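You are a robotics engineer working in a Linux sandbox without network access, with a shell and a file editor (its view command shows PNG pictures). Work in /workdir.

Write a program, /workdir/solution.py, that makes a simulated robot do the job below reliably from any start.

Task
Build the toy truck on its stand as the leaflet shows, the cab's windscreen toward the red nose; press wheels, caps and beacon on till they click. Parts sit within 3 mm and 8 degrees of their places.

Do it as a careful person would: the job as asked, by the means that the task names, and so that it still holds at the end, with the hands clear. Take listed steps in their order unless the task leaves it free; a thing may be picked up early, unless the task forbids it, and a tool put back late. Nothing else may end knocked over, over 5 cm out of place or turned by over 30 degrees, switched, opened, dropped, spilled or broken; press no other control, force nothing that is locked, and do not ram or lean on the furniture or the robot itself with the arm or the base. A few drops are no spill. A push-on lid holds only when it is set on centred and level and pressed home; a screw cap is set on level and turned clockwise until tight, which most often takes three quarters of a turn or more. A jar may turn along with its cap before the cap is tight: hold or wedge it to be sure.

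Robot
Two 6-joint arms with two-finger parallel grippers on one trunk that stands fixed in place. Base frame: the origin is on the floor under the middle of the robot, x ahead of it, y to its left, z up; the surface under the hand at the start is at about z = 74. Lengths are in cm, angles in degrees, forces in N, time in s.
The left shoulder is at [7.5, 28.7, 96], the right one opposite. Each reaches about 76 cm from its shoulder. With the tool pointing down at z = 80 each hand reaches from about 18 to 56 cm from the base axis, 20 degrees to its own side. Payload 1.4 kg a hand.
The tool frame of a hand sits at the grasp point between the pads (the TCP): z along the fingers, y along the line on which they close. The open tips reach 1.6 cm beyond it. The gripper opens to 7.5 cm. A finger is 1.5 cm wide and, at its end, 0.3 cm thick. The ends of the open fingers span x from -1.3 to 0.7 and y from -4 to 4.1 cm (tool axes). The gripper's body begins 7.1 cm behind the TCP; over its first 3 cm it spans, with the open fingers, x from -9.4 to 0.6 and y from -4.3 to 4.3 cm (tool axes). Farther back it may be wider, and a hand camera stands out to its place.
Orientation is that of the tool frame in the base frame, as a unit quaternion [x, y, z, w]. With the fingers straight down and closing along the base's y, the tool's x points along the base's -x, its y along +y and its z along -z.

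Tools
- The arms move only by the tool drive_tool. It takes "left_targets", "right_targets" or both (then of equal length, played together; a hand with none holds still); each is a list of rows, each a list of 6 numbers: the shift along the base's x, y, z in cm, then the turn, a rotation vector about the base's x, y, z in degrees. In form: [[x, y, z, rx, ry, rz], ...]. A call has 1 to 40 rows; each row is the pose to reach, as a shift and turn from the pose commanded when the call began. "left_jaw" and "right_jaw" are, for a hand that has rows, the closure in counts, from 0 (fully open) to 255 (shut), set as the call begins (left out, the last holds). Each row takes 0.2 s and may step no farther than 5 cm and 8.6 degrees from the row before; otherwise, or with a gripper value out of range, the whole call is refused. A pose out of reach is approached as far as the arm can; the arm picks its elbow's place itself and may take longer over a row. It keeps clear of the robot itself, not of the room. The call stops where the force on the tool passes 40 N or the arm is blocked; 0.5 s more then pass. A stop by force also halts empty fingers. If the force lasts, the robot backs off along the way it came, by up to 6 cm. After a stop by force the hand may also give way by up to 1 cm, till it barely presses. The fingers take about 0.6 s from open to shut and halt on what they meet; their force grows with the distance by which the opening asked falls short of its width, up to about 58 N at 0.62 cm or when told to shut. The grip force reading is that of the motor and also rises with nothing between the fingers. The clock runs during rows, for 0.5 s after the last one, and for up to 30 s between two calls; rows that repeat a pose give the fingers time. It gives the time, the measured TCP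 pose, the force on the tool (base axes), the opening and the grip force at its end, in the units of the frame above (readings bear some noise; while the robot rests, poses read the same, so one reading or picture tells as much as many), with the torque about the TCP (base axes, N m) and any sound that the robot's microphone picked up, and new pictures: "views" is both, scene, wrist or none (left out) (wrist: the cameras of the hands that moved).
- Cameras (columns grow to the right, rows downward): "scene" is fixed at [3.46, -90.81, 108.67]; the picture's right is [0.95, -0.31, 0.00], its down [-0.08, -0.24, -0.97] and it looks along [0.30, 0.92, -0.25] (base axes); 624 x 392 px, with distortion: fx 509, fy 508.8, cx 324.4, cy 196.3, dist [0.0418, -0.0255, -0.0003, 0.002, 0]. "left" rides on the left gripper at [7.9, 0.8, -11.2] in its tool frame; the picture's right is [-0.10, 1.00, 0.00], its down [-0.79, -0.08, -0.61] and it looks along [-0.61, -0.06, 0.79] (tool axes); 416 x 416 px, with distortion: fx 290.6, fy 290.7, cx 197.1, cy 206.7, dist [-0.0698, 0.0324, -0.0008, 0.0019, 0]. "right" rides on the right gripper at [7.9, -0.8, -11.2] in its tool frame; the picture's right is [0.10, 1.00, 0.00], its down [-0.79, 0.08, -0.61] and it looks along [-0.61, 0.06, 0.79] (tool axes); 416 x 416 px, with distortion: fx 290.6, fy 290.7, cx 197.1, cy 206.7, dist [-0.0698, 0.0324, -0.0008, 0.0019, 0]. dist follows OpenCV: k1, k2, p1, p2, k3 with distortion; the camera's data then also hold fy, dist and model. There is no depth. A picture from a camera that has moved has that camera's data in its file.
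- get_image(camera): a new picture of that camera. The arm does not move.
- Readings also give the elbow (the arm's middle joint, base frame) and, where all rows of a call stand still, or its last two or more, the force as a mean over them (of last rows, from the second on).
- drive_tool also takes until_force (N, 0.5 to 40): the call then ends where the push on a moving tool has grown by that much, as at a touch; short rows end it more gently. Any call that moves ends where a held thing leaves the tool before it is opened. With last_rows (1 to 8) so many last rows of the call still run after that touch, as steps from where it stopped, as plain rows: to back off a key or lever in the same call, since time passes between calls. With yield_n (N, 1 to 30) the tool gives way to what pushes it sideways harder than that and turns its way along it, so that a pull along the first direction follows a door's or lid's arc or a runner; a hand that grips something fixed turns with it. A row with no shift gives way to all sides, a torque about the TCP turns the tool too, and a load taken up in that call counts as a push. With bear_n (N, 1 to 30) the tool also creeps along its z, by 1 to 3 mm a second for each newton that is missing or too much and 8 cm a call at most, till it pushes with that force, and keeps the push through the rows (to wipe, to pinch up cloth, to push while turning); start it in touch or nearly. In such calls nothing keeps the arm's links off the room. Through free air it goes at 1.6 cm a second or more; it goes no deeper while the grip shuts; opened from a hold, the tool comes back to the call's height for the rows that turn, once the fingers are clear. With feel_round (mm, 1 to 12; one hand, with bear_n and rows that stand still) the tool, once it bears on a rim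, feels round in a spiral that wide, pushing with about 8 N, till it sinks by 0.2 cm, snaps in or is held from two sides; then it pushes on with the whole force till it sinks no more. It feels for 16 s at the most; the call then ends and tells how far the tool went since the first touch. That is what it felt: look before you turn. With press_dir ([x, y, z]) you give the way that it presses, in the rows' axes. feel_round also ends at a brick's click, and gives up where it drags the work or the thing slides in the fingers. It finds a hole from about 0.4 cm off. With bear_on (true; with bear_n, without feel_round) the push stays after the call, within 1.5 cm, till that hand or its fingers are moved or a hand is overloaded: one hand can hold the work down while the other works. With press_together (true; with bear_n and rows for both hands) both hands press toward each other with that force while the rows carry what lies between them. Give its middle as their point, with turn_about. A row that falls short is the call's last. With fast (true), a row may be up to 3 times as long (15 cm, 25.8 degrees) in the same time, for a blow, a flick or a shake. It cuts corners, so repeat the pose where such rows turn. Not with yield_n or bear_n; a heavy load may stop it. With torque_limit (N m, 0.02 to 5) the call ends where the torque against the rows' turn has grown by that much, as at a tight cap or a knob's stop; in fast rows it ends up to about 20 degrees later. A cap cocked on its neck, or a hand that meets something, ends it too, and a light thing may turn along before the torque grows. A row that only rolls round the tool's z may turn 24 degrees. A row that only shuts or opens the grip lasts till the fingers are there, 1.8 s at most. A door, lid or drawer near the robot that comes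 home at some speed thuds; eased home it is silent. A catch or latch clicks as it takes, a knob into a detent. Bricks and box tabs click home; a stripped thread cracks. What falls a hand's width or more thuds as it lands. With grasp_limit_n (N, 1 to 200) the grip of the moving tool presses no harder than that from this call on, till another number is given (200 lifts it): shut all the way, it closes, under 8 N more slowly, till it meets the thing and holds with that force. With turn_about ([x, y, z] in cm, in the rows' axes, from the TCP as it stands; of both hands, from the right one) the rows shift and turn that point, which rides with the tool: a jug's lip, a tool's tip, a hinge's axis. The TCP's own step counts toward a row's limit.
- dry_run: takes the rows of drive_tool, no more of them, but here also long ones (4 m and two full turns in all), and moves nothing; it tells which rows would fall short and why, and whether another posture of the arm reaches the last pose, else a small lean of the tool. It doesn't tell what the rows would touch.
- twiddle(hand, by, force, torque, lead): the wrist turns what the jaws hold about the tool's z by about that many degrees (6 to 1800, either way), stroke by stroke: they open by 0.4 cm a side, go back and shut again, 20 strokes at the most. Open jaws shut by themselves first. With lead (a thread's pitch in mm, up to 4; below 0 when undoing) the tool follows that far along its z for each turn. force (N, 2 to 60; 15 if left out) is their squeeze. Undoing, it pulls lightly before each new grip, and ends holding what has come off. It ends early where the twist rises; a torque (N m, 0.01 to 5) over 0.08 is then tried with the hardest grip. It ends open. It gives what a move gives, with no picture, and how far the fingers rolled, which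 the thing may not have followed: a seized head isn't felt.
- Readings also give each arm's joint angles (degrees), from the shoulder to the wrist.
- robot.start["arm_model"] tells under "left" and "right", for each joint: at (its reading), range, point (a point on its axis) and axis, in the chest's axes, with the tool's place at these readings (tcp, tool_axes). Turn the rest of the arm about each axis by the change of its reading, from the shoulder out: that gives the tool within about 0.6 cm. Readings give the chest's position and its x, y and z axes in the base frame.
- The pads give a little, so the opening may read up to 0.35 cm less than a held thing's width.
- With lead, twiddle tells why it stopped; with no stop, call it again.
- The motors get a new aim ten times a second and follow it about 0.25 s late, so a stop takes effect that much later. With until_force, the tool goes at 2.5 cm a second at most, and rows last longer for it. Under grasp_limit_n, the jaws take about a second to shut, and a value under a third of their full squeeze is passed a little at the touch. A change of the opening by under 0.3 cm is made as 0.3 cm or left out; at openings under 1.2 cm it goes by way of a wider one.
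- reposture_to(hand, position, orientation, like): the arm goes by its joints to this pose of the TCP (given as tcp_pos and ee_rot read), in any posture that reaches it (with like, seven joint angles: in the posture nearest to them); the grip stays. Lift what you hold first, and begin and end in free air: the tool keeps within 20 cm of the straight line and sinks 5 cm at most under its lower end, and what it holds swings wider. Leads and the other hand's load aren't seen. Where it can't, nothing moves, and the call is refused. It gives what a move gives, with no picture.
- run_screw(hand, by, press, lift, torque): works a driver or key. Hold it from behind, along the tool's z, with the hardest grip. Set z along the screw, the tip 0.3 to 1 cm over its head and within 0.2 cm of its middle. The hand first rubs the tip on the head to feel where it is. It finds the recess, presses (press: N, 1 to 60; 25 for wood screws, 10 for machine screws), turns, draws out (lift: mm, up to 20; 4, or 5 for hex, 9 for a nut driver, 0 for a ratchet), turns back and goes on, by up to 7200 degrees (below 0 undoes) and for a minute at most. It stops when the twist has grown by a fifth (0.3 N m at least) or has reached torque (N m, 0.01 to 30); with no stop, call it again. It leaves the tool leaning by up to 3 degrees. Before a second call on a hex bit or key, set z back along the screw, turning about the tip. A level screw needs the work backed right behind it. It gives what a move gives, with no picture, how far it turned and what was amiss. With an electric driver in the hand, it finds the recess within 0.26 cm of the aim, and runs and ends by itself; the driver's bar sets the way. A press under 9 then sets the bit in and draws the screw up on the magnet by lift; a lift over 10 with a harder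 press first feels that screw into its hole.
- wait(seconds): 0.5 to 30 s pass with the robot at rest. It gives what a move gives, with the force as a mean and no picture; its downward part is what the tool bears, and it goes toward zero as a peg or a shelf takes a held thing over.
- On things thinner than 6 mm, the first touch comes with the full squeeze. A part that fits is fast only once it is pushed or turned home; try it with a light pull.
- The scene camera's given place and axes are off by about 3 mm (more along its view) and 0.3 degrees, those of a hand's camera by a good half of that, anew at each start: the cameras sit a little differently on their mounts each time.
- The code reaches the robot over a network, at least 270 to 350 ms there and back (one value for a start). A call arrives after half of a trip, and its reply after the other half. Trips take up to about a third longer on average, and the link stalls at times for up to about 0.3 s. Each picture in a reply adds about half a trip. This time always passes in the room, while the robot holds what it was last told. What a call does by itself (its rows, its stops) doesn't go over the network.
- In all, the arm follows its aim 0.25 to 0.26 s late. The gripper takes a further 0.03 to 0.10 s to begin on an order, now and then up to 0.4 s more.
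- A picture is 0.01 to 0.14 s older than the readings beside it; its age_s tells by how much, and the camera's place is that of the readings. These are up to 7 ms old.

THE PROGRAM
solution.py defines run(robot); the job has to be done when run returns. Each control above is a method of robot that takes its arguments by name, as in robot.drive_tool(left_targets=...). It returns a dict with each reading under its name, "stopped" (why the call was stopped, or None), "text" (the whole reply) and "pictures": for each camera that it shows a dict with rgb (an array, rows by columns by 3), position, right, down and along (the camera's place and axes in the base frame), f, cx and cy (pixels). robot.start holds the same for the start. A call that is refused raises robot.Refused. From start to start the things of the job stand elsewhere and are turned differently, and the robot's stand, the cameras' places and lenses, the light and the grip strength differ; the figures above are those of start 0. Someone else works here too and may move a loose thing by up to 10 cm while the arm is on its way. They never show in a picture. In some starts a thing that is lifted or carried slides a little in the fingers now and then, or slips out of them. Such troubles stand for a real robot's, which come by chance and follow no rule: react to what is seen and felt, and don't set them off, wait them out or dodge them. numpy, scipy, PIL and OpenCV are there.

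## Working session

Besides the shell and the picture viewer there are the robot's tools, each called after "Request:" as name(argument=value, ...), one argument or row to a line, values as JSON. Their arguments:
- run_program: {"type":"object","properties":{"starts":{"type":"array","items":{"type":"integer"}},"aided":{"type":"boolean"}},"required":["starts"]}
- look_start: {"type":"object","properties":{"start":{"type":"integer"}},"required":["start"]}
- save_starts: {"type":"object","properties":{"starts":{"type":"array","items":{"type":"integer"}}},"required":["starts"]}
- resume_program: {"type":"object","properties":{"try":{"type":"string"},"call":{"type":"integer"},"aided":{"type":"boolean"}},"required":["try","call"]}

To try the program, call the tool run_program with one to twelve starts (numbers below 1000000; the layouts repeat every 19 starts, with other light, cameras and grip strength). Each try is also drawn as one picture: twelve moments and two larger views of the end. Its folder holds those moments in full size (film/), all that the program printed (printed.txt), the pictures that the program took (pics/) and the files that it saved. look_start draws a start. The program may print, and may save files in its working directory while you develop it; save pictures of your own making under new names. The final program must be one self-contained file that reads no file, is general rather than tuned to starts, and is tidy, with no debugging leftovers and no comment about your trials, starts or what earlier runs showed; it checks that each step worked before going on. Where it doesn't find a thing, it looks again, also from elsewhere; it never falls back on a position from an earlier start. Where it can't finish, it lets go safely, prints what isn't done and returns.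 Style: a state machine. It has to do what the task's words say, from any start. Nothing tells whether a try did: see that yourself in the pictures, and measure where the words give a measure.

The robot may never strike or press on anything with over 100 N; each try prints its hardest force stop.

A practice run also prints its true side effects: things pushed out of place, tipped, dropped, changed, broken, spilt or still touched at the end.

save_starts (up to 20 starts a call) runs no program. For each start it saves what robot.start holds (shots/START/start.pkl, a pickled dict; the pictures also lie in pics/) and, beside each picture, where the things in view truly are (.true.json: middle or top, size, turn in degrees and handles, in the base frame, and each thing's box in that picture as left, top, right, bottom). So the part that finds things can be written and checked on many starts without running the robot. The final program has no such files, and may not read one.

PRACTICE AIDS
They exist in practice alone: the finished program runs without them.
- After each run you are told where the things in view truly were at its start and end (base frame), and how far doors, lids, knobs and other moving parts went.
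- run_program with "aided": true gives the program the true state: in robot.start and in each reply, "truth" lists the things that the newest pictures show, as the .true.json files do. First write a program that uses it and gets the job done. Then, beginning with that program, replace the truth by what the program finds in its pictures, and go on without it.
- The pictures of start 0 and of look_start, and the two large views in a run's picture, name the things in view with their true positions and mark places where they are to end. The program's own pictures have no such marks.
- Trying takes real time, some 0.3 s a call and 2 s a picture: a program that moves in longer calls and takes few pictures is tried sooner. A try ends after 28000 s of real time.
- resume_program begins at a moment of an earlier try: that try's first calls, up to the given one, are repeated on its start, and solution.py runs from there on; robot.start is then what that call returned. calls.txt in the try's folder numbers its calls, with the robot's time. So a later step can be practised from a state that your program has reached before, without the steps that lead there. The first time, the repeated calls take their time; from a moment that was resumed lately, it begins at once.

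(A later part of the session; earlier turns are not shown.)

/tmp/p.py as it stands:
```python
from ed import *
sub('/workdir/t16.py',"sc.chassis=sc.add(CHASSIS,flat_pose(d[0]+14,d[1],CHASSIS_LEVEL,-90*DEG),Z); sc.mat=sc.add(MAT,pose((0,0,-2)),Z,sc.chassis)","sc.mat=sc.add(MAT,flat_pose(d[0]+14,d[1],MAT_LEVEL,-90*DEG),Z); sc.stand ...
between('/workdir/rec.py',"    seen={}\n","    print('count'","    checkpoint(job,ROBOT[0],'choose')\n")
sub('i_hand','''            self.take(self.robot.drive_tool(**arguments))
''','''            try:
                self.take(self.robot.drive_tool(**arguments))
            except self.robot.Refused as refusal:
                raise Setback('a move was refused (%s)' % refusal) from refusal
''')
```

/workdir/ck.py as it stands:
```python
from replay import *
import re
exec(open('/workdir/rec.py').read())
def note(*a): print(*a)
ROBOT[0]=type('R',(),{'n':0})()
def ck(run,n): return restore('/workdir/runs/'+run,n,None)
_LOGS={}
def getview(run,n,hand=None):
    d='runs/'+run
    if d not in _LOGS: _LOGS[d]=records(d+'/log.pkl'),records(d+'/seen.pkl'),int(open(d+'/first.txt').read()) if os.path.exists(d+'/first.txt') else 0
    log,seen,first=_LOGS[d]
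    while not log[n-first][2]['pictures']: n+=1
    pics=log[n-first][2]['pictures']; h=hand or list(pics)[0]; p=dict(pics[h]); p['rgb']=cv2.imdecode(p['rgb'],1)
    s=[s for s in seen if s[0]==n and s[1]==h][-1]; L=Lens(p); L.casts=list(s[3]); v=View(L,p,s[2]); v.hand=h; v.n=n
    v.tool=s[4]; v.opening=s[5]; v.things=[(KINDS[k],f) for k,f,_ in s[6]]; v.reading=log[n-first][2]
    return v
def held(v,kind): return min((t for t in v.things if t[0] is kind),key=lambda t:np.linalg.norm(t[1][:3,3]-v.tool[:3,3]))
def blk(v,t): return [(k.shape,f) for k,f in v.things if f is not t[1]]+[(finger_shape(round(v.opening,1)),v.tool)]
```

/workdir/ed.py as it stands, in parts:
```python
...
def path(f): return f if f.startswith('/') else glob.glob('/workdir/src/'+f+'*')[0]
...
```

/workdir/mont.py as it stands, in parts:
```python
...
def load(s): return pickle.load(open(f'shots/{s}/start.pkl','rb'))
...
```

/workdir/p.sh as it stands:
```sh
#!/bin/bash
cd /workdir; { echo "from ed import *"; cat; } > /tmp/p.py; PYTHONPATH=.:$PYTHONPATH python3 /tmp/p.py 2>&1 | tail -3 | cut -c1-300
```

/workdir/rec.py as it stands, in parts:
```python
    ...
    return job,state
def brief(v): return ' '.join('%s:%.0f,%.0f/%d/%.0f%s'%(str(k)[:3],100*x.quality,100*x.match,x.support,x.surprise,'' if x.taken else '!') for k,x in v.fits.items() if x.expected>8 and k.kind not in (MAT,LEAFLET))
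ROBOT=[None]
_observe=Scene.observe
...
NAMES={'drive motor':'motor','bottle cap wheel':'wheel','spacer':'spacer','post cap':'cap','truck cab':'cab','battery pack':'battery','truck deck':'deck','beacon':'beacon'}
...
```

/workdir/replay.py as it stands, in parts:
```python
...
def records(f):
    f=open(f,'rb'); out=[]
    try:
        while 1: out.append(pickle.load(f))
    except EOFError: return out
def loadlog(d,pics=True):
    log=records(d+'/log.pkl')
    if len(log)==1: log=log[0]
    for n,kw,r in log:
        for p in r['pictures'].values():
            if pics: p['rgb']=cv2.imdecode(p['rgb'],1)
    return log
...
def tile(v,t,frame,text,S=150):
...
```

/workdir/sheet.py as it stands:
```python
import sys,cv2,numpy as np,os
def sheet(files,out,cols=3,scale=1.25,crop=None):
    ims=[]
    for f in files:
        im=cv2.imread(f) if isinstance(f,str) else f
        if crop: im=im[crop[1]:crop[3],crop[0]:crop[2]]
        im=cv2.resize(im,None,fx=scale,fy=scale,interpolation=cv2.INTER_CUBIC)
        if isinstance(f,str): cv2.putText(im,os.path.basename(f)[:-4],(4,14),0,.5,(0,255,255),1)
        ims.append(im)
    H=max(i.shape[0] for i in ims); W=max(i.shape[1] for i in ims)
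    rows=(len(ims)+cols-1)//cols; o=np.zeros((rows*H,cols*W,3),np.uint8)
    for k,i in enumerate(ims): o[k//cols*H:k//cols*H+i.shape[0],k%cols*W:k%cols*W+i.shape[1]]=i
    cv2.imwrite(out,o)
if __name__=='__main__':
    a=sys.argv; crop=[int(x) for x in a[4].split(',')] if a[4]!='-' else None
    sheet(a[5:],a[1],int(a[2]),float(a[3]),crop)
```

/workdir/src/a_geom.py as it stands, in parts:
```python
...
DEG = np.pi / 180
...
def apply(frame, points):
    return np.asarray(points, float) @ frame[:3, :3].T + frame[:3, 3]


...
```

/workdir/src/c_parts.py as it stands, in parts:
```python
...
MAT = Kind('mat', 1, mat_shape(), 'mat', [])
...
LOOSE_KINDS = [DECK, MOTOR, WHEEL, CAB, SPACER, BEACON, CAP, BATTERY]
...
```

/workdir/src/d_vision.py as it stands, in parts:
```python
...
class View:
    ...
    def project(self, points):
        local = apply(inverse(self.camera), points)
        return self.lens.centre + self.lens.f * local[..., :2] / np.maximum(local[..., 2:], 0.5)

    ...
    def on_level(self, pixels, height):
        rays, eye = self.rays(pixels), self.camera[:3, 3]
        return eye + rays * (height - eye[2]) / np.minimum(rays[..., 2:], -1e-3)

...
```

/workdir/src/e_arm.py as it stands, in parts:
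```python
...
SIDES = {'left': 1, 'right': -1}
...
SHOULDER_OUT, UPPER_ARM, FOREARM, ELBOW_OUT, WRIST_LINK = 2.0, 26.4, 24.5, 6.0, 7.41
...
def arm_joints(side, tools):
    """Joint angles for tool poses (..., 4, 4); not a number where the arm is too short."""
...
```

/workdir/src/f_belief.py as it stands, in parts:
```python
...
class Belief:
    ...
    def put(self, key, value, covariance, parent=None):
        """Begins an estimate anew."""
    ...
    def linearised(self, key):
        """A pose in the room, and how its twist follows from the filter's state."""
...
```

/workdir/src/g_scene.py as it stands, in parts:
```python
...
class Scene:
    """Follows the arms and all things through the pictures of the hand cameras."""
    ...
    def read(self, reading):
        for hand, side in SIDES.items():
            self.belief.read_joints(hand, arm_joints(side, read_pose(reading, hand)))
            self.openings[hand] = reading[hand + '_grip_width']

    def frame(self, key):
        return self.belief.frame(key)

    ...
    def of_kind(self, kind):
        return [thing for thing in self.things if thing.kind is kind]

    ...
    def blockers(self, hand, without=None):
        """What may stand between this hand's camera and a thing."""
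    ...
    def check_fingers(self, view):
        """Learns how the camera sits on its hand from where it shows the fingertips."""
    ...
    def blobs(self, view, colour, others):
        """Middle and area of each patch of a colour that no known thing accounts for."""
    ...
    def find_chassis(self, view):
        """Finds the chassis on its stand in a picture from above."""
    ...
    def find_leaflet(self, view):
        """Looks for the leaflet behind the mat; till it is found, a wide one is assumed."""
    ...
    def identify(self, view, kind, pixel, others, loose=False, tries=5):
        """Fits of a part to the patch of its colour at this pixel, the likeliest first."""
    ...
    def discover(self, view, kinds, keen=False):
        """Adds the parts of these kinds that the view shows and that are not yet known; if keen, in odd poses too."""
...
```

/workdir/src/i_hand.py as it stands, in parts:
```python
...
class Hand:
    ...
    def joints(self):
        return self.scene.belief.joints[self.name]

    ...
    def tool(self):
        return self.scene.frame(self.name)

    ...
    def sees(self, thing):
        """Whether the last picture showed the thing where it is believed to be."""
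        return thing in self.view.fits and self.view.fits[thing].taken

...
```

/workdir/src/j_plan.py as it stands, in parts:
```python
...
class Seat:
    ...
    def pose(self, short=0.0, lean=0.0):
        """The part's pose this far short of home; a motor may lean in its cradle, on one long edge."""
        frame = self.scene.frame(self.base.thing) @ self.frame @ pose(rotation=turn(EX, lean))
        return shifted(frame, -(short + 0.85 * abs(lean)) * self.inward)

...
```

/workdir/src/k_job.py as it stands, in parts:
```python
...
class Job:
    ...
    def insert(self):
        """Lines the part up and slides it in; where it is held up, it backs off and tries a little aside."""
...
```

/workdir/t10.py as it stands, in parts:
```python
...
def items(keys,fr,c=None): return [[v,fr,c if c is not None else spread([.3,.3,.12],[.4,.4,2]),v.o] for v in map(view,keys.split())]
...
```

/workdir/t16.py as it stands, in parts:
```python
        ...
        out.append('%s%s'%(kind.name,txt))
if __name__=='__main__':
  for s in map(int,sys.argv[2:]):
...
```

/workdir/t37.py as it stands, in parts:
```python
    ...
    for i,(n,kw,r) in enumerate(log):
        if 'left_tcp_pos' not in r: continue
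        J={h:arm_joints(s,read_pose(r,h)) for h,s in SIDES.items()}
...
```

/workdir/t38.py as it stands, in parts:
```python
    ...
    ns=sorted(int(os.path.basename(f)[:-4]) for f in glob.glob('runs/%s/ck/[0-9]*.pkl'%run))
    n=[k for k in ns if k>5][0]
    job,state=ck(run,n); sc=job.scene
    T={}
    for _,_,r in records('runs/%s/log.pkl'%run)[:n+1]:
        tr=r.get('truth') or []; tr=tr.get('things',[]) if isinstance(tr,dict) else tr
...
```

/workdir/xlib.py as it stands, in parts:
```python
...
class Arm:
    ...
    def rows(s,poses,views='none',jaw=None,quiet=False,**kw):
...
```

```bash
cd /workdir; export OMP_NUM_THREADS=1 OPENBLAS_NUM_THREADS=1; sed -i 's/n=\[k for k in ns if k>5\]\[0\]/n=ns[-1] if ns[-1]<70 else [k for k in ns if k>20][0]/; s/,.size.,t.get(.size.))/)/' t38.py; python3 t38.py 016 0 2 3 4 5 6 7 8 9 | sed -E 's/ +/ /g; s/\[ /[/g' | head -70
```

```text
016_start0 29 truth dec1 mot4 whe4 cab1 spa4 bea0 cap1 bat1 hints [('cap', 21, -16), ('cap', 35, -18), ('cap', 43, -34), ('cap', 58, -9), ('bea', 29, -39), ('bea', 72, -49), ('mot', 56, 30), ('mot', 57, 34), ('whe', 49, 44), ('whe', 53, 44), ('spa', 64, 44), ('whe', 38, 35), ('bat', 21, 14), ('mot', 71, 43), ('spa', 68, 44), ('cap', 58, 35), ('bat', 58, 36)]
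 missed motor [36.8 27. 76.7] mat [-29.8 -8.2 1.6]
 missed motor [45. 12.2 76.7] mat [-14.9 -0.2 1.6]
 missed motor [55.2 33.3 75.6] mat [-35.9 10.2 0.5]
 missed motor [50.2 14.5 76.7] mat [-17.2 5.1 1.6]
 missed spacer [21.6 -25.3 74.6] mat [22.4 -23.9 -0.5]
 missed spacer [23.7 -21.1 76.2] mat [18.2 -21.8 1.1]
 missed spacer [41.7 -39.2 75.1] mat [36.4 -4. -0. ]
 missed spacer [42.7 -28.6 76.2] mat [25.9 -2.9 1.1]
 missed deck [29. -3.5 76.6] mat [0.6 -16.3 1.5]
 missed cab [48.2 -35.5 77.3] mat [32.8 2.6 2.2]
 missed battery [31.9 -18.9 75.9] mat [16.1 -13.6 0.8]
 missed wheel [26.7 21.5 75.9] mat [-24.4 -18.4 0.8]
 missed wheel [24.2 11. 75.9] mat [-13.9 -21. 0.8]
 missed wheel [36.5 34.7 74.8] mat [-37.5 -8.4 -0.3]
 missed wheel [35.8 16. 75.9] mat [-18.8 -9.3 0.8]
 missed cap [55.7 -9.7 74.9] mat [7.1 10.3 -0.2]
 extra deck [31.3 -2.8 76.5] mat [-0. -14. 1.4] n 7 q0.53 zz1.0
 extra spacer [24.2 -24.7 74.6] mat [21.8 -21.3 -0.5] n 2 q0.70 zz0.0
 extra spacer [26.2 -20.5 76.2] mat [17.6 -19.3 1.1] n 2 q0.62 zz1.0
 extra battery [34.4 -18.2 75.9] mat [15.4 -11.1 0.8] n 4 q0.50 zz1.0
 extra spacer [45.3 -27.8 76.3] mat [25.1 -0.3 1.2] n 7 q0.73 zz1.0
 extra cap [52.3 -18.5 75.7] mat [15.9 6.8 0.6] n 5 q0.71 zz1.0
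 extra cab [50.9 -34.7 77.3] mat [32. 5.3 2.2] n 6 q0.92 zz1.0
 extra spacer [44.4 -38.5 75.1] mat [35.8 -1.2 0. ] n 4 q0.70 zz1.0
 extra cap [38.7 -36.8 74.6] mat [34.1 -6.9 -0.5] n 1 q0.51 zz0.1
 extra cap [43.4 -33.8 75.8] mat [31. -2.2 0.7] n 2 q0.69 zz1.0
 extra motor [38.9 27.7 76.7] mat [-30.5 -6.1 1.6] n 6 q0.62 zz1.0
 extra motor [47.2 13. 76.7] mat [-15.7 2.1 1.6] n 4 q0.51 zz1.0
 extra wheel [26.4 11.6 75.9] mat [-14.5 -18.8 0.8] n 2 q0.54 zz1.0
 extra wheel [28.8 22.1 75.9] mat [-25. -16.3 0.8] n 2 q0.69 zz1.0
 extra motor [52.4 15.3 76.6] mat [-18. 7.3 1.5] n 3 q0.49 zz1.0
016_start2 29 truth dec1 mot4 whe4 cab1 spa4 bea0 cap4 bat1 hints [('dec', 23, -11), ('spa', 40, -44), ('bea', 33, -41), ('cap', 39, -26), ('cab', 33, -29), ('cap', 39, -39), ('cap', 25, -48), ('mot', 38, 9), ('whe', 41, 37), ('whe', 46, 38), ('whe', 30, 12), ('mot', 38, 12), ('mot', 62, 39), ('spa', 61, 37)]
 missed motor [38.9 9.5 76.7] mat [-18.3 1.3 1.6]
 missed cab [32.6 -28.9 77.3] mat [20.1 -5.1 2.2]
 missed wheel [30.8 11. 75.9] mat [-19.8 -6.8 0.8]
 missed cap [25. -47.2 74.7] mat [38.4 -12.7 -0.4]
 extra beacon [32.4 -40.7 75.9] mat [31.8 -5.3 0.8] n 3 q0.53 zz1.0
 extra spacer [56.4 37.4 74.7] mat [-46.1 18.9 -0.4] n 2 q0.41 zz-0.0
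016_start3 29 truth dec1 mot4 whe4 cab1 spa4 bea0 cap2 bat1 hints [('dec', 23, 4), ('cab', 32, -19), ('cap', 47, -10), ('cap', 23, -33), ('mot', 44, -46), ('mot', 29, 21), ('mot', 38, 38), ('whe', 20, 31), ('whe', 30, 34), ('cap', 29, 20), ('mot', 47, 19), ('cap', 43, 18), ('whe', 41, 48), ('whe', 46, 49), ('spa', 57, 49), ('mot', 62, 50), ('spa', 61, 48)]
 missed motor [29.1 20.9 76.7] mat [-18.6 -8.5 1.6]
 missed cab [33. -19.7 77.3] mat [22. -4.6 2.2]
 missed wheel [31.1 34.4 75.9] mat [-32.1 -6.5 0.8]
 extra beacon [28.6 -24. 75.9] mat [26.3 -9.1 0.8] n 2 q0.43 zz1.0
 extra cap [25.6 -22.9 75.7] mat [25.2 -12. 0.6] n 4 q0.60 zz1.0
 extra cap [24.4 -34.2 74.7] mat [36.5 -13.2 -0.4] n 1 q0.52 zz1.0
 extra cap [28.9 19.5 75.8] mat [-17.2 -8.7 0.7] n 1 q0.63 zz0.0
 extra spacer [56.6 48.4 74.6] mat [-46.1 19. -0.5] n 1 q0.50 zz0.0
016_start4 29 truth dec1 mot4 whe4 cab1 spa4 bea0 cap1 bat1 hints [('spa', 26, -24), ('cap', 24, -23), ('bat', 24, -19), ('cap', 20, -20), ('bat', 20, -19), ('cap', 42, -45), ('bat', 42, -45), ('mot', 50, -58), ('bea', 70, -55), ('mot', 51, 10), ('cap', 52, 8), ('mot', 46, 6), ('whe', 48, 38), ('whe', 53, 38), ('spa', 64, 38), ('mot', 71, 38), ('spa', 68, 37)]
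 missed motor [45.2 6.1 76.7] mat [-14.5 1. 1.6]
 missed motor [50.3 9.3 76.7] mat [-17.8 6.1 1.6]
 missed wheel [24.5 28. 74.8] mat [-36.2 -20. -0.3]
 extra cap [23.5 -18.5 74.7] mat [10.4 -20.4 -0.4] n 4 q0.44 zz0.1
 extra beacon [45.7 -31.8 75.8] mat [23.4 1.9 0.7] n 6 q0.73 zz1.0
 extra cap [34.1 -46.1 74.7] mat [37.8 -9.5 -0.4] n 1 q0.50 zz1.0
 extra cap [42.3 -45.3 74.7] mat [36.9 -1.3 -0.4] n 1 q0.52 zz1.0
 extra motor [51.8 9.1 76.3] mat [-17.6 7.6 1.2] n 1 q0.74 zz1.0
 extra wheel [26. 28.4 74.7] mat [-36.5 -18.5 -0.4] n 2 q0.65 zz1.0
016_start5 29 truth dec1 mot4 whe4 cab1 spa4 bea0 cap1 bat1 hints [('mot', 50, 16), ('cab', 54, -18), ('cap', 48, 17), ('bat', 34, -9), ('bat', 47, -19), ('bea', 46, -24), ('cap', 52, -33), ('cap', 31, -13), ('cap', 48, -20), ('bat', 31, -14), ('mot', 62, -47), ('bat', 51, -34), ('whe', 51, 30), ('cap', 42, 32), ('mot', 52, 42), ('whe', 58, 48), ('whe', 61, 48), ('spa', 73, 48), ('spa', 78, 48)]
 missed motor [49.8 39.8 75.6] mat [-38.1 -4.7 0.5]
 missed motor [46.6 16.1 76.7] mat [-14.5 -8.1 1.6]
 missed motor [40.2 32.9 76.7] mat [-31.3 -14.4 1.6]
 missed motor [60.3 19.3 76.7] mat [-17.5 5.6 1.6]
 missed spacer [38. 13.9 76.2] mat [-12.3 -16.8 1.1]
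 missed spacer [35.6 -11.5 76.2] mat [13. -19.4 1.1]
 missed spacer [34.2 -29.1 76.2] mat [30.6 -21. 1.1]
 missed spacer [38.8 -32.3 76.2] mat [33.9 -16.4 1.1]
 missed deck [39. 1.5 76.6] mat [0.1 -15.9 1.5]
 missed cab [51.7 -18.6 77.3] mat [20.3 -3.4 2.2]
 missed battery [44.9 -19.2 75.9] mat [20.8 -10.2 0.8]
```

```bash
cd /workdir; export OMP_NUM_THREADS=1 OPENBLAS_NUM_THREADS=1; cat src/f_belief.py; cat > t39.py <<'E'
from ck import *
import sys
for s in map(int,sys.argv[1:]):
    d='runs/016_start%d'%s
    log=records(d+'/log.pkl'); seen=records(d+'/seen.pkl')
    print('start',s,log[0][2]['chest position'],np.round(log[0][2]['chest axes'][0],3))
    print(' '.join('%d%s:%.1f,%.1f'%(n,h[0],*[f for k,f,_ in th if k=='mat'][0][:2,3]) for n,h,cam,c,tool,o,th in seen[:34] if th))
    print(' '.join('%d:%s'%(n,(tool[:3,3]-np.array(log[n][2].get(h+'_tcp_pos',[np.nan]*3))).round(1)) for n,h,cam,c,tool,o,th in seen[2:34:4]))
E
python3 t39.py 0 2 5 | sed -E 's/ +/ /g; s/\[ /[/g'
```

```text
# ---------------------------------------------------------------- the estimate

def carry(offset):
    """Takes a twist about one point into the same motion about a point at this offset from it."""
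    result = np.eye(6)
    result[:3, 3:] = np.cross(offset, np.eye(3))
    return result


class Belief:
    """A Kalman filter over the arms' errors and the poses of all things.

    A pose is kept in the frame of its parent: a hand, another thing, or None for the room. An arm's
    errors are a shift and tilt of its base, the offsets of its joints, how they give under load, and
    a play that is lost as the arm moves on.
    """

    ARM_SPREAD = np.r_[[1.5] * 3, [0.4 * DEG] * 3, np.array([1.5, 2, 2, 4, 3, 3]) * DEG,
                       np.array([0, 0.15, 0.3, 0.7, 1.0, 0.7]) * DEG]
    PLAY = np.array([0.1, 0.1, 0.15, 0.25, 0.25, 0.25]) * DEG
    PLAY_SPAN = 40 * DEG
    PIVOT = np.array([40.0, 0.0, MAT_LEVEL])

    def __init__(self):
        self.values, self.parents, self.slots, self.joints = {}, {}, {}, {}
        self.covariance = np.zeros((0, 0))
        for hand in SIDES:
            deviations = np.r_[self.ARM_SPREAD, self.PLAY]
            self.put(hand, np.zeros(len(deviations)), np.diag(deviations ** 2))

    def put(self, key, value, covariance, parent=None):
        """Begins an estimate anew."""
        if key not in self.slots:
            self.slots[key] = slice(len(self.covariance), len(self.covariance) + len(covariance))
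            self.covariance = np.pad(self.covariance, (0, len(covariance)))
        slot = self.slots[key]
        self.covariance[slot, :] = self.covariance[:, slot] = 0
        self.covariance[slot, slot] = covariance
        self.values[key], self.parents[key] = value, parent

    def drop(self, key):
        slot = self.slots.pop(key)
        self.covariance = np.delete(np.delete(self.covariance, slot, axis=0), slot, axis=1)
        for name, other in self.slots.items():
            if other.start > slot.start:
                self.slots[name] = slice(other.start - 6, other.stop - 6)
        del self.values[key], self.parents[key]

    def loosen(self, key, covariance):
        self.covariance[self.slots[key], self.slots[key]] += covariance

    def loosen_arm(self, hand):
        """Allows for a play well beyond the usual, and for the work having been pushed along the table."""
        self.loosen(hand, np.diag(np.r_[0.1, 0.1, 0, 0, 0, 0.2 * DEG, np.zeros(12), 3 * self.PLAY] ** 2))

    def read_joints(self, hand, joints):
        moved = np.linalg.norm(joints - self.joints.get(hand, joints))
        keep = np.exp(-moved / self.PLAY_SPAN - 0.03 * min(moved / DEG, 1))
        play = slice(self.slots[hand].stop - 6, self.slots[hand].stop)
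        self.values[hand] = self.values[hand] * np.r_[np.ones(18), np.full(6, keep)]
        self.covariance[play, :] *= keep
        self.covariance[:, play] *= keep
        self.covariance[play, play] += np.diag(self.PLAY ** 2 * (1 - keep ** 2))
        self.joints[hand] = joints

    def arm_base(self, hand):
        errors = self.values[hand]
        return pose(errors[:3]) @ about(self.PIVOT, turn(errors[3:6]))

    def joint_errors(self, hand, joints):
        errors = self.values[hand]
        keep = np.exp(-np.linalg.norm(joints - self.joints[hand], axis=-1, keepdims=True) / self.PLAY_SPAN)
        return errors[6:12] + errors[12:18] * joint_loads(SIDES[hand], joints) + errors[18:] * keep

    def tool_at(self, hand, joints):
        """Where the tool truly is at these joint readings."""
        return self.arm_base(hand) @ arm_chain(SIDES[hand], joints + self.joint_errors(hand, joints))[2]

    def joints_for(self, hand, tools):
        """The joint readings at which the tool truly has these poses."""
        true = arm_joints(SIDES[hand], inverse(self.arm_base(hand)) @ tools)
        return true - self.joint_errors(hand, true - self.joint_errors(hand, true))

    def joints_near(self, hand, tool):
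        """The joint readings for a pose in free air; if the arm is too short, the tool leans back toward the shoulder."""
        axis = unit(np.cross(tool[:3, 3] - SHOULDER * [1, SIDES[hand], 1], EZ))
        leaned = [pose(tool[:3, 3], turn(axis, lean * DEG) @ tool[:3, :3]) for lean in range(0, 31, 2)]
        joints = self.joints_for(hand, np.array(leaned))
        return joints[np.minimum(joint_room(joints), 3 * DEG).argmax()]

    def frame(self, key):
        if key is None:
            return np.eye(4)
        if key in SIDES:
            return self.tool_at(key, self.joints[key])
        return self.frame(self.parents[key]) @ self.values[key]

    def linearised(self, key):
        """A pose in the room, and how its twist follows from the filter's state."""
        gain = np.zeros((6, len(self.covariance)))
        if key is None:
            return np.eye(4), gain
        if key in SIDES:
            joints, base = self.joints[key], self.arm_base(key)
            points, axes, tool = arm_chain(SIDES[key], joints + self.joint_errors(key, joints))
            points, axes, tool = apply(base, points), axes @ base[:3, :3].T, base @ tool
            turns = np.c_[np.cross(axes, tool[:3, 3] - points), axes].T
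            gain[:, self.slots[key]] = np.c_[carry(tool[:3, 3] - self.PIVOT), turns,
                                             turns * joint_loads(SIDES[key], joints), turns]
            return tool, gain
        parent, gain = self.linearised(self.parents[key])
        frame = parent @ self.values[key]
        gain = carry(frame[:3, 3] - parent[:3, 3]) @ gain
        gain[:, self.slots[key]] += np.kron(np.eye(2), parent[:3, :3])
        return frame, gain

    def relative(self, key, other):
        """A pose in the room, and how it moves with the state against another one."""
        frame, gain = self.linearised(key)
        base, base_gain = self.linearised(other)
        return frame, base, gain - carry(frame[:3, 3] - base[:3, 3]) @ base_gain

    def doubt(self, key, other):
        """Covariance, in base axes, of one pose as seen from another."""
        gain = self.relative(key, other)[2]
        return gain @ self.covariance @ gain.T

    def hand_over(self, key, parent):
        """From now on the thing keeps its place against this parent."""
        frame, base, gain = self.relative(key, parent)
        gain = np.kron(np.eye(2), base[:3, :3].T) @ gain
        slot, shared = self.slots[key], gain @ self.covariance
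        own = shared @ gain.T
        self.covariance[slot, :], self.covariance[:, slot] = shared, shared.T
        self.covariance[slot, slot] = own
        self.values[key], self.parents[key] = inverse(base) @ frame, parent

    def absorb(self, key, other, anchor, frame, information, pull, alone=False):
        """Takes in a finding: with the other at the anchor, the thing would lie about at this frame.

        The finding's log likelihood is pull . t - t . information . t / 2 for a twist t of the frame.
        With alone, no estimate but the thing's own is changed.
        """
        before, step = dict(self.values), np.zeros(len(self.covariance))
        for _ in range(3):
            now, base, gain = self.relative(key, other)
            motion = anchor @ inverse(base)
            gain = np.kron(np.eye(2), motion[:3, :3]) @ gain
            error = twist_between(frame, motion @ now) - gain @ step
            shared = self.covariance @ gain.T
            weight = shared @ np.linalg.inv(np.eye(6) + information @ gain @ shared)
            last, step = step, weight @ (pull - information @ error)
            for name, slot in self.slots.items():
                self.values[name] = before[name] + step[slot] if name in SIDES else twisted(before[name], step[slot])
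            if np.abs(gain @ (step - last)).max() < 0.01:
                break
        learnt = weight @ information @ shared.T
        if alone:
            self.values = {**before, key: self.values[key]}
            kept = np.ones(len(learnt), bool)
            kept[self.slots[key]] = False
            learnt[np.ix_(kept, kept)] = 0
        self.covariance -= learnt
        self.covariance = (self.covariance + self.covariance.T) / 2
start 0 [-0.01, -0.03, 95.99] [1. 0. 0.]
7r:44.8,-4.7 8r:45.4,-3.8 9r:44.8,-3.2 10r:44.8,-3.3 11r:44.8,-3.2 12r:44.8,-3.2 13r:45.4,-2.7 14r:45.4,-2.7 15r:45.4,-2.7 16r:45.4,-2.7 17r:45.4,-2.7 19l:45.3,-2.7 20l:45.3,-2.7 21l:45.3,-2.7 22l:45.3,-2.7 23l:45.3,-2.7 24l:45.3,-2.7 25l:45.3,-2.7 26l:45.3,-2.7 27l:45.3,-2.7 28l:45.3,-2.7 29l:45.3,-2.7
2:[-0. -0. -0.1] 8:[1.6 0.8 1. ] 12:[1.7 1.1 -0.2] 16:[2.6 -0.5 -0.1] 21:[2.2 0.9 -0.3] 25:[2.2 0.9 -0.1] 29:[1.9 0.9 0.1]
start 2 [0.01, 0.01, 96.01] [1. 0. 0.]
7r:37.1,-8.3 8r:36.4,-9.0 9r:36.8,-8.5 10r:36.7,-8.6 11r:36.6,-8.6 12r:37.7,-8.8 13r:37.8,-8.8 14r:37.7,-8.9 15r:37.8,-8.9 16r:37.7,-8.9 17r:37.8,-8.9 19l:37.6,-8.8 20l:37.6,-8.8 21l:37.6,-8.8 22l:37.6,-8.9 23l:37.6,-8.9 24l:37.6,-8.9 25l:37.6,-8.9 26l:37.6,-8.9 27l:37.6,-8.8 28l:37.6,-8.8 29l:37.6,-8.8
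2:[0. -0. -0.] 8:[-1.2 -1.4 -0.4] 12:[-0.1 -0.9 -0.1] 16:[-0.1 0.8 -0.2] 21:[0.4 1.8 -0.9] 25:[-0.1 1.1 -0.3] 29:[-0.6 -0.3 -0.1]
start 5 [-0.02, -0.01, 96.0] [1. 0. 0.]
7r:54.9,1.3 8r:53.7,1.8 9r:54.0,1.9 10r:54.0,1.9 11r:54.1,1.9 12r:54.7,1.6 13r:54.8,1.6 14r:54.8,1.6 15r:54.8,1.7 16r:54.8,1.7 17r:54.9,1.7 19l:54.8,1.7 20l:54.8,1.7 21l:54.8,1.7 22l:54.8,1.7 23l:54.8,1.7 24l:54.8,1.7 25l:54.8,1.7 26l:54.8,1.7 27l:54.8,1.7 28l:54.9,1.7 29l:54.9,1.7
2:[0. -0. 0.] 8:[0.5 1.1 0.5] 12:[1.7 0.8 -0.2] 16:[2.4 -0.4 -0.1] 21:[1.9 0.3 -0.1] 25:[1.7 0.2 0. ] 29:[1.5 -0.1 0.3]
```

```bash
cd /workdir; export OMP_NUM_THREADS=1 OPENBLAS_NUM_THREADS=1; ./p.sh <<'E'
sub('f_belief','''            self.put(hand, np.zeros(len(deviations)), np.diag(deviations ** 2))
''','''            self.put(hand, np.zeros(len(deviations)), np.diag(deviations ** 2))
        for hand, side in SIDES.items():
            for x, y in ((28, 30), (35, 0), (52, 15)):
                self.joints[hand] = arm_joints(side, pose((x, side * y, 80), DOWN))
                gain = self.linearised(hand)[1][:3]
                shared = self.covariance @ gain.T
                self.covariance -= shared @ np.linalg.solve(gain @ shared + self.TIP_SPREAD ** 2 * np.eye(3), shared.T)
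        self.joints = {}
''')
sub('f_belief','''    a play that is lost as the arm moves on.
''','''    a play that is lost as the arm moves on. Together they turn the fingertips, but hardly shift them.
''')
sub('f_belief','''    PLAY_SPAN = 40 * DEG
''','''    PLAY_SPAN = 40 * DEG
    TIP_SPREAD = 0.6
''')
sub('h_room','''DOWN = np.diag([-1.0, 1.0, -1.0])
''','')
sub('e_arm','''SHOULDER_OUT,''','''DOWN = np.diag([-1.0, 1.0, -1.0])
SHOULDER_OUT,''') if 0 else None
sub('e_arm','''SIDES = {'left': 1, 'right': -1}
''','''SIDES = {'left': 1, 'right': -1}
DOWN = np.diag([-1.0, 1.0, -1.0])
''')
E
cat dev.py | head -30; cat > sv.py <<'E'
from ck import *
import sys
def alltruth(run):
    T={}
    for _,_,r in records('runs/%s/log.pkl'%run)[:32]:
        tr=r.get('truth') or []; tr=tr.get('things',[]) if isinstance(tr,dict) else tr
        for t in tr:
            if t['name'] in NAMES: T[NAMES[t['name']],tuple(np.round(t['centre']))]=t
    return [(k[0],np.array(t['centre'])) for k,t in T.items()]
def replay(run,hook=None,upto=29):
    log=loadlog('runs/'+run)[:upto+1]; sc=Scene(log[0][2]); count={'left':0,'right':0}; views=[]
    for n,(name,kw,r) in enumerate(log):
        if 'left_tcp_pos' in r: sc.read(r)
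        for h,p in r['pictures'].items():
            v=_observe(sc,h,p); v.n=n
            if n==0: sc.check_fingers(v); continue
            if not sc.chassis: sc.find_chassis(v); continue
            sc.check_fingers(v); count[h]+=1; views.append(v)
            if not sc.leaflet: sc.find_leaflet(v)
            if count[h]>4:
                if hook: hook(sc,v)
                sc.discover(v,[k for k in LOOSE_KINDS if sum(t.sure for t in sc.of_kind(k))<k.count])
    return sc,views
if __name__=='__main__':
  for s in sys.argv[2:]:
    run='%s_start%s'%(sys.argv[1],s); T=alltruth(run); sc,views=replay(run)
    th=[(t,apply(sc.frame(t),t.shape.middle)) for t in sc.things if not t.fitted]
    d=[min((p-c for x,p in th if x.kind.name==k),key=np.linalg.norm,default=np.full(3,9)) for k,c in T]; off=np.median(d,axis=0)
    f=lambda p:'%.0f,%.0f'%tuple(p[:2])
    print(s,'off',off.round(1),'MISS',' '.join(k[:3]+f(c) for (k,c),e in zip(T,d) if np.linalg.norm(e-off)>1.2),'EXTRA',' '.join('%s%s/%d'%(x.kind.name[:3],f(p-off),x.sightings) for x,p in th if not any(x.kind.name==k and np.linalg.norm(p-off-c)<1.2 for k,c in T)),'hints',len(sc.hints))
E
(python3 sv.py 016 0 2 3 4 > /tmp/a.txt &  python3 sv.py 016 5 6 7 8 9 > /tmp/b.txt; wait); cat /tmp/a.txt /tmp/b.txt
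```

```text
import json,pickle,glob,os,sys
SRC=sorted(glob.glob('/workdir/src/*.py'))
for _f in SRC: exec(compile(open(_f).read(),_f,'exec'))
np.set_printoptions(precision=3,suppress=True,linewidth=200)
def loadpic(png):
    p=json.load(open(png[:-4]+'.json')); p['rgb']=cv2.imread(png)[:,:,::-1].copy(); return p
def campose(p):
    R=np.array([p['right'],p['down'],p['along']],float).T; u,_,v=np.linalg.svd(R); return pose(p['position'],u@v)
_L={}
def loadview(png):
    p=loadpic(png); key=(os.path.dirname(png),png.split('_')[-1])
    if key not in _L: _L[key]=Lens(p)
    v=View(_L[key],p,campose(p)); v.name=os.path.basename(png); v.given=campose(p); return v
def draw(view,items,scale=2,crop=None,others=(),text=None):
    im=cv2.resize(view.rgb.clip(0,255).astype(np.uint8)[:,:,::-1],None,fx=scale,fy=scale,interpolation=cv2.INTER_CUBIC)
    for shape,frame in items:
        e=Edges(view,shape,frame,3,others)
        if not len(e.points): continue
        g,r,_=e.match(frame,0.8)
        for p,rr in zip(e.pixels,r):
            q=tuple(np.round(((p+.5)*scale-.5)*16).astype(int)); cv2.circle(im,q,12,(255,255,0) if rr>.3 else (255,0,255),-1,cv2.LINE_AA,4)
    if crop is not None: im=im[max(0,int(crop[1]*scale)):int(crop[3]*scale),max(0,int(crop[0]*scale)):int(crop[2]*scale)].copy()
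    cv2.putText(im,text or getattr(view,'name',''),(4,14),0,.5,(0,255,255),1)
    return im
from sheet import sheetTraceback (most recent call last):
Traceback (most recent call last):
  File "/workdir/sv.py", line 26, in <module>
    run='%s_start%s'%(sys.argv[1],s); T=alltruth(run); sc,views=replay(run)
                                                                ~~~~~~^^^^^
  File "/workdir/sv.py", line 26, in <module>
    run='%s_start%s'%(sys.argv[1],s); T=alltruth(run); sc,views=replay(run)
                                                                ~~~~~~^^^^^
  File "/workdir/sv.py", line 15, in replay
    v=_observe(sc,h,p); v.n=n
      ^^^^^^^^
  File "/workdir/sv.py", line 15, in replay
    v=_observe(sc,h,p); v.n=n
      ^^^^^^^^
NameError: name '_observe' is not defined
NameError: name '_observe' is not defined
```

```bash
cd /workdir; export OMP_NUM_THREADS=1 OPENBLAS_NUM_THREADS=1; sed -i '1a from ck import _observe' sv.py; time (python3 sv.py 016 0 2 3 4 > /tmp/a.txt &  python3 sv.py 016 5 6 7 8 9 > /tmp/b.txt; wait); cat /tmp/a.txt /tmp/b.txt
```

```text
0 off [ 0.3 -0.3  0. ] MISS mot55,33 whe36,16 cap56,-10 EXTRA cap50,-19/5 cap36,-38/1 cap41,-35/2 hints 18
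2 off [-0.  -0.1 -0. ] MISS mot39,10 cab33,-29 whe31,11 cap25,-47 EXTRA bea33,-40/3 spa57,38/2 hints 14
3 off [ 0.1  0.3 -0. ] MISS mot29,21 cab33,-20 whe31,34 EXTRA bea29,-25/2 cap26,-24/4 cap25,-35/1 cap29,19/1 hints 17
4 off [ 0.1 -0.  -0. ] MISS mot45,6 EXTRA cap22,-19/4 bea45,-32/6 hints 18
5 off [ 0.3 -0.3 -0. ] MISS bat45,-19 EXTRA cap35,-23/2 cap58,-32/4 bea44,-24/4 hints 19
6 off [ 0.2 -0.2 -0. ] MISS  EXTRA cap54,-20/4 cap54,-29/3 bea35,-23/2 hints 13
7 off [-0.   0.3 -0. ] MISS spa32,-33 spa18,5 EXTRA cap19,-26/2 cap24,-24/3 bea21,-38/1 spa57,48/1 hints 18
8 off [ 0.   0.5 -0. ] MISS mot55,14 whe43,16 EXTRA cap30,-28/2 cap31,-15/3 cap42,-35/3 bea35,-40/1 hints 20
9 off [ 0.4 -0.3 -0. ] MISS mot50,44 whe51,27 EXTRA cap39,8/4 cap55,-25/2 bea47,-27/2 cap40,-33/1 mot50,43/2 hints 12
real	0m53.856s
user	1m35.195s
sys	0m1.265s
```

```bash
cd /workdir; export OMP_NUM_THREADS=1 OPENBLAS_NUM_THREADS=1; cat > t40.py <<'E'
from sv import *
KN={k.name[:3]:k for k in LOOSE_KINDS}
ims=[]
for spec in sys.argv[3:]:
    s,*items=spec.split(':'); items=[(KN[i[:3]],np.array([*map(float,i[3:].split(',')),76.2])) for i in items]; rows={i:[] for i in range(len(items))}
    def hook(sc,v):
        others=sc.blockers(v.hand); masks=[o for o in others if o[0] is not MAT.shape]
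        for i,(k,c) in enumerate(items):
            if not v.sees(c[None]).all() or np.linalg.norm(c-v.camera[:3,3])>42: continue
            px=v.project(c); bl=[b for b in sc.blobs(v,k.colour,masks) if np.linalg.norm(b[0]-px)<35]
            T=type('T',(),{'shape':k.shape})
            if not bl: rows[i].append(tile(v,T,pose(c+[0,0,0]),'%s#%d noblob'%(s,v.n),125)); continue
            p,a=max(bl,key=lambda b:b[1]); size=a*(np.linalg.norm(v.on_level(p,76.1)-v.camera[:3,3])/v.lens.f)**2
            f=sc.identify(v,k,p,others)
            if not f: rows[i].append(tile(v,T,pose(c),'%s#%d nofit sz%.1f'%(s,v.n,size),125)); continue
            f=f[0]; shown=v.sees(apply(f.frame,k.shape.cloud),masks).mean()
            rows[i].append(tile(v,T,f.frame,'%s#%d sz%.0f sh%.0f su%.0f|q%.0f m%.0f o%.0f s%.0f'%(s,v.n,size,100*shown,f.surprise,100*f.quality,100*f.match,100*f.overlap,f.support),125))
    replay('%s_start%s'%(sys.argv[1],s),hook)
    for r in rows.values(): ims+= (r+[np.zeros((125,125,3),np.uint8)]*6)[:6]
pickle.dump(ims,open('/tmp/%s.pkl'%sys.argv[2],'wb'))
E
(python3 t40.py 016 a 0:mot55,33:whe36,16 2:mot39,10:cab33,-29:whe31,11:cap25,-47 3:mot29,21:cab33,-20:whe31,34 & python3 t40.py 016 b 4:mot45,6 5:bat45,-19 7:spa32,-33 8:mot55,14:whe43,16 9:mot50,44:whe51,27; wait); python3 - <<'E'
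import pickle,sys
sys.path.insert(0,'/workdir')
from sheet import sheet
sheet(pickle.load(open('/tmp/a.pkl','rb'))+pickle.load(open('/tmp/b.pkl','rb')),'/workdir/v/a.png',12,1)
E
```

```text
(no output)
```

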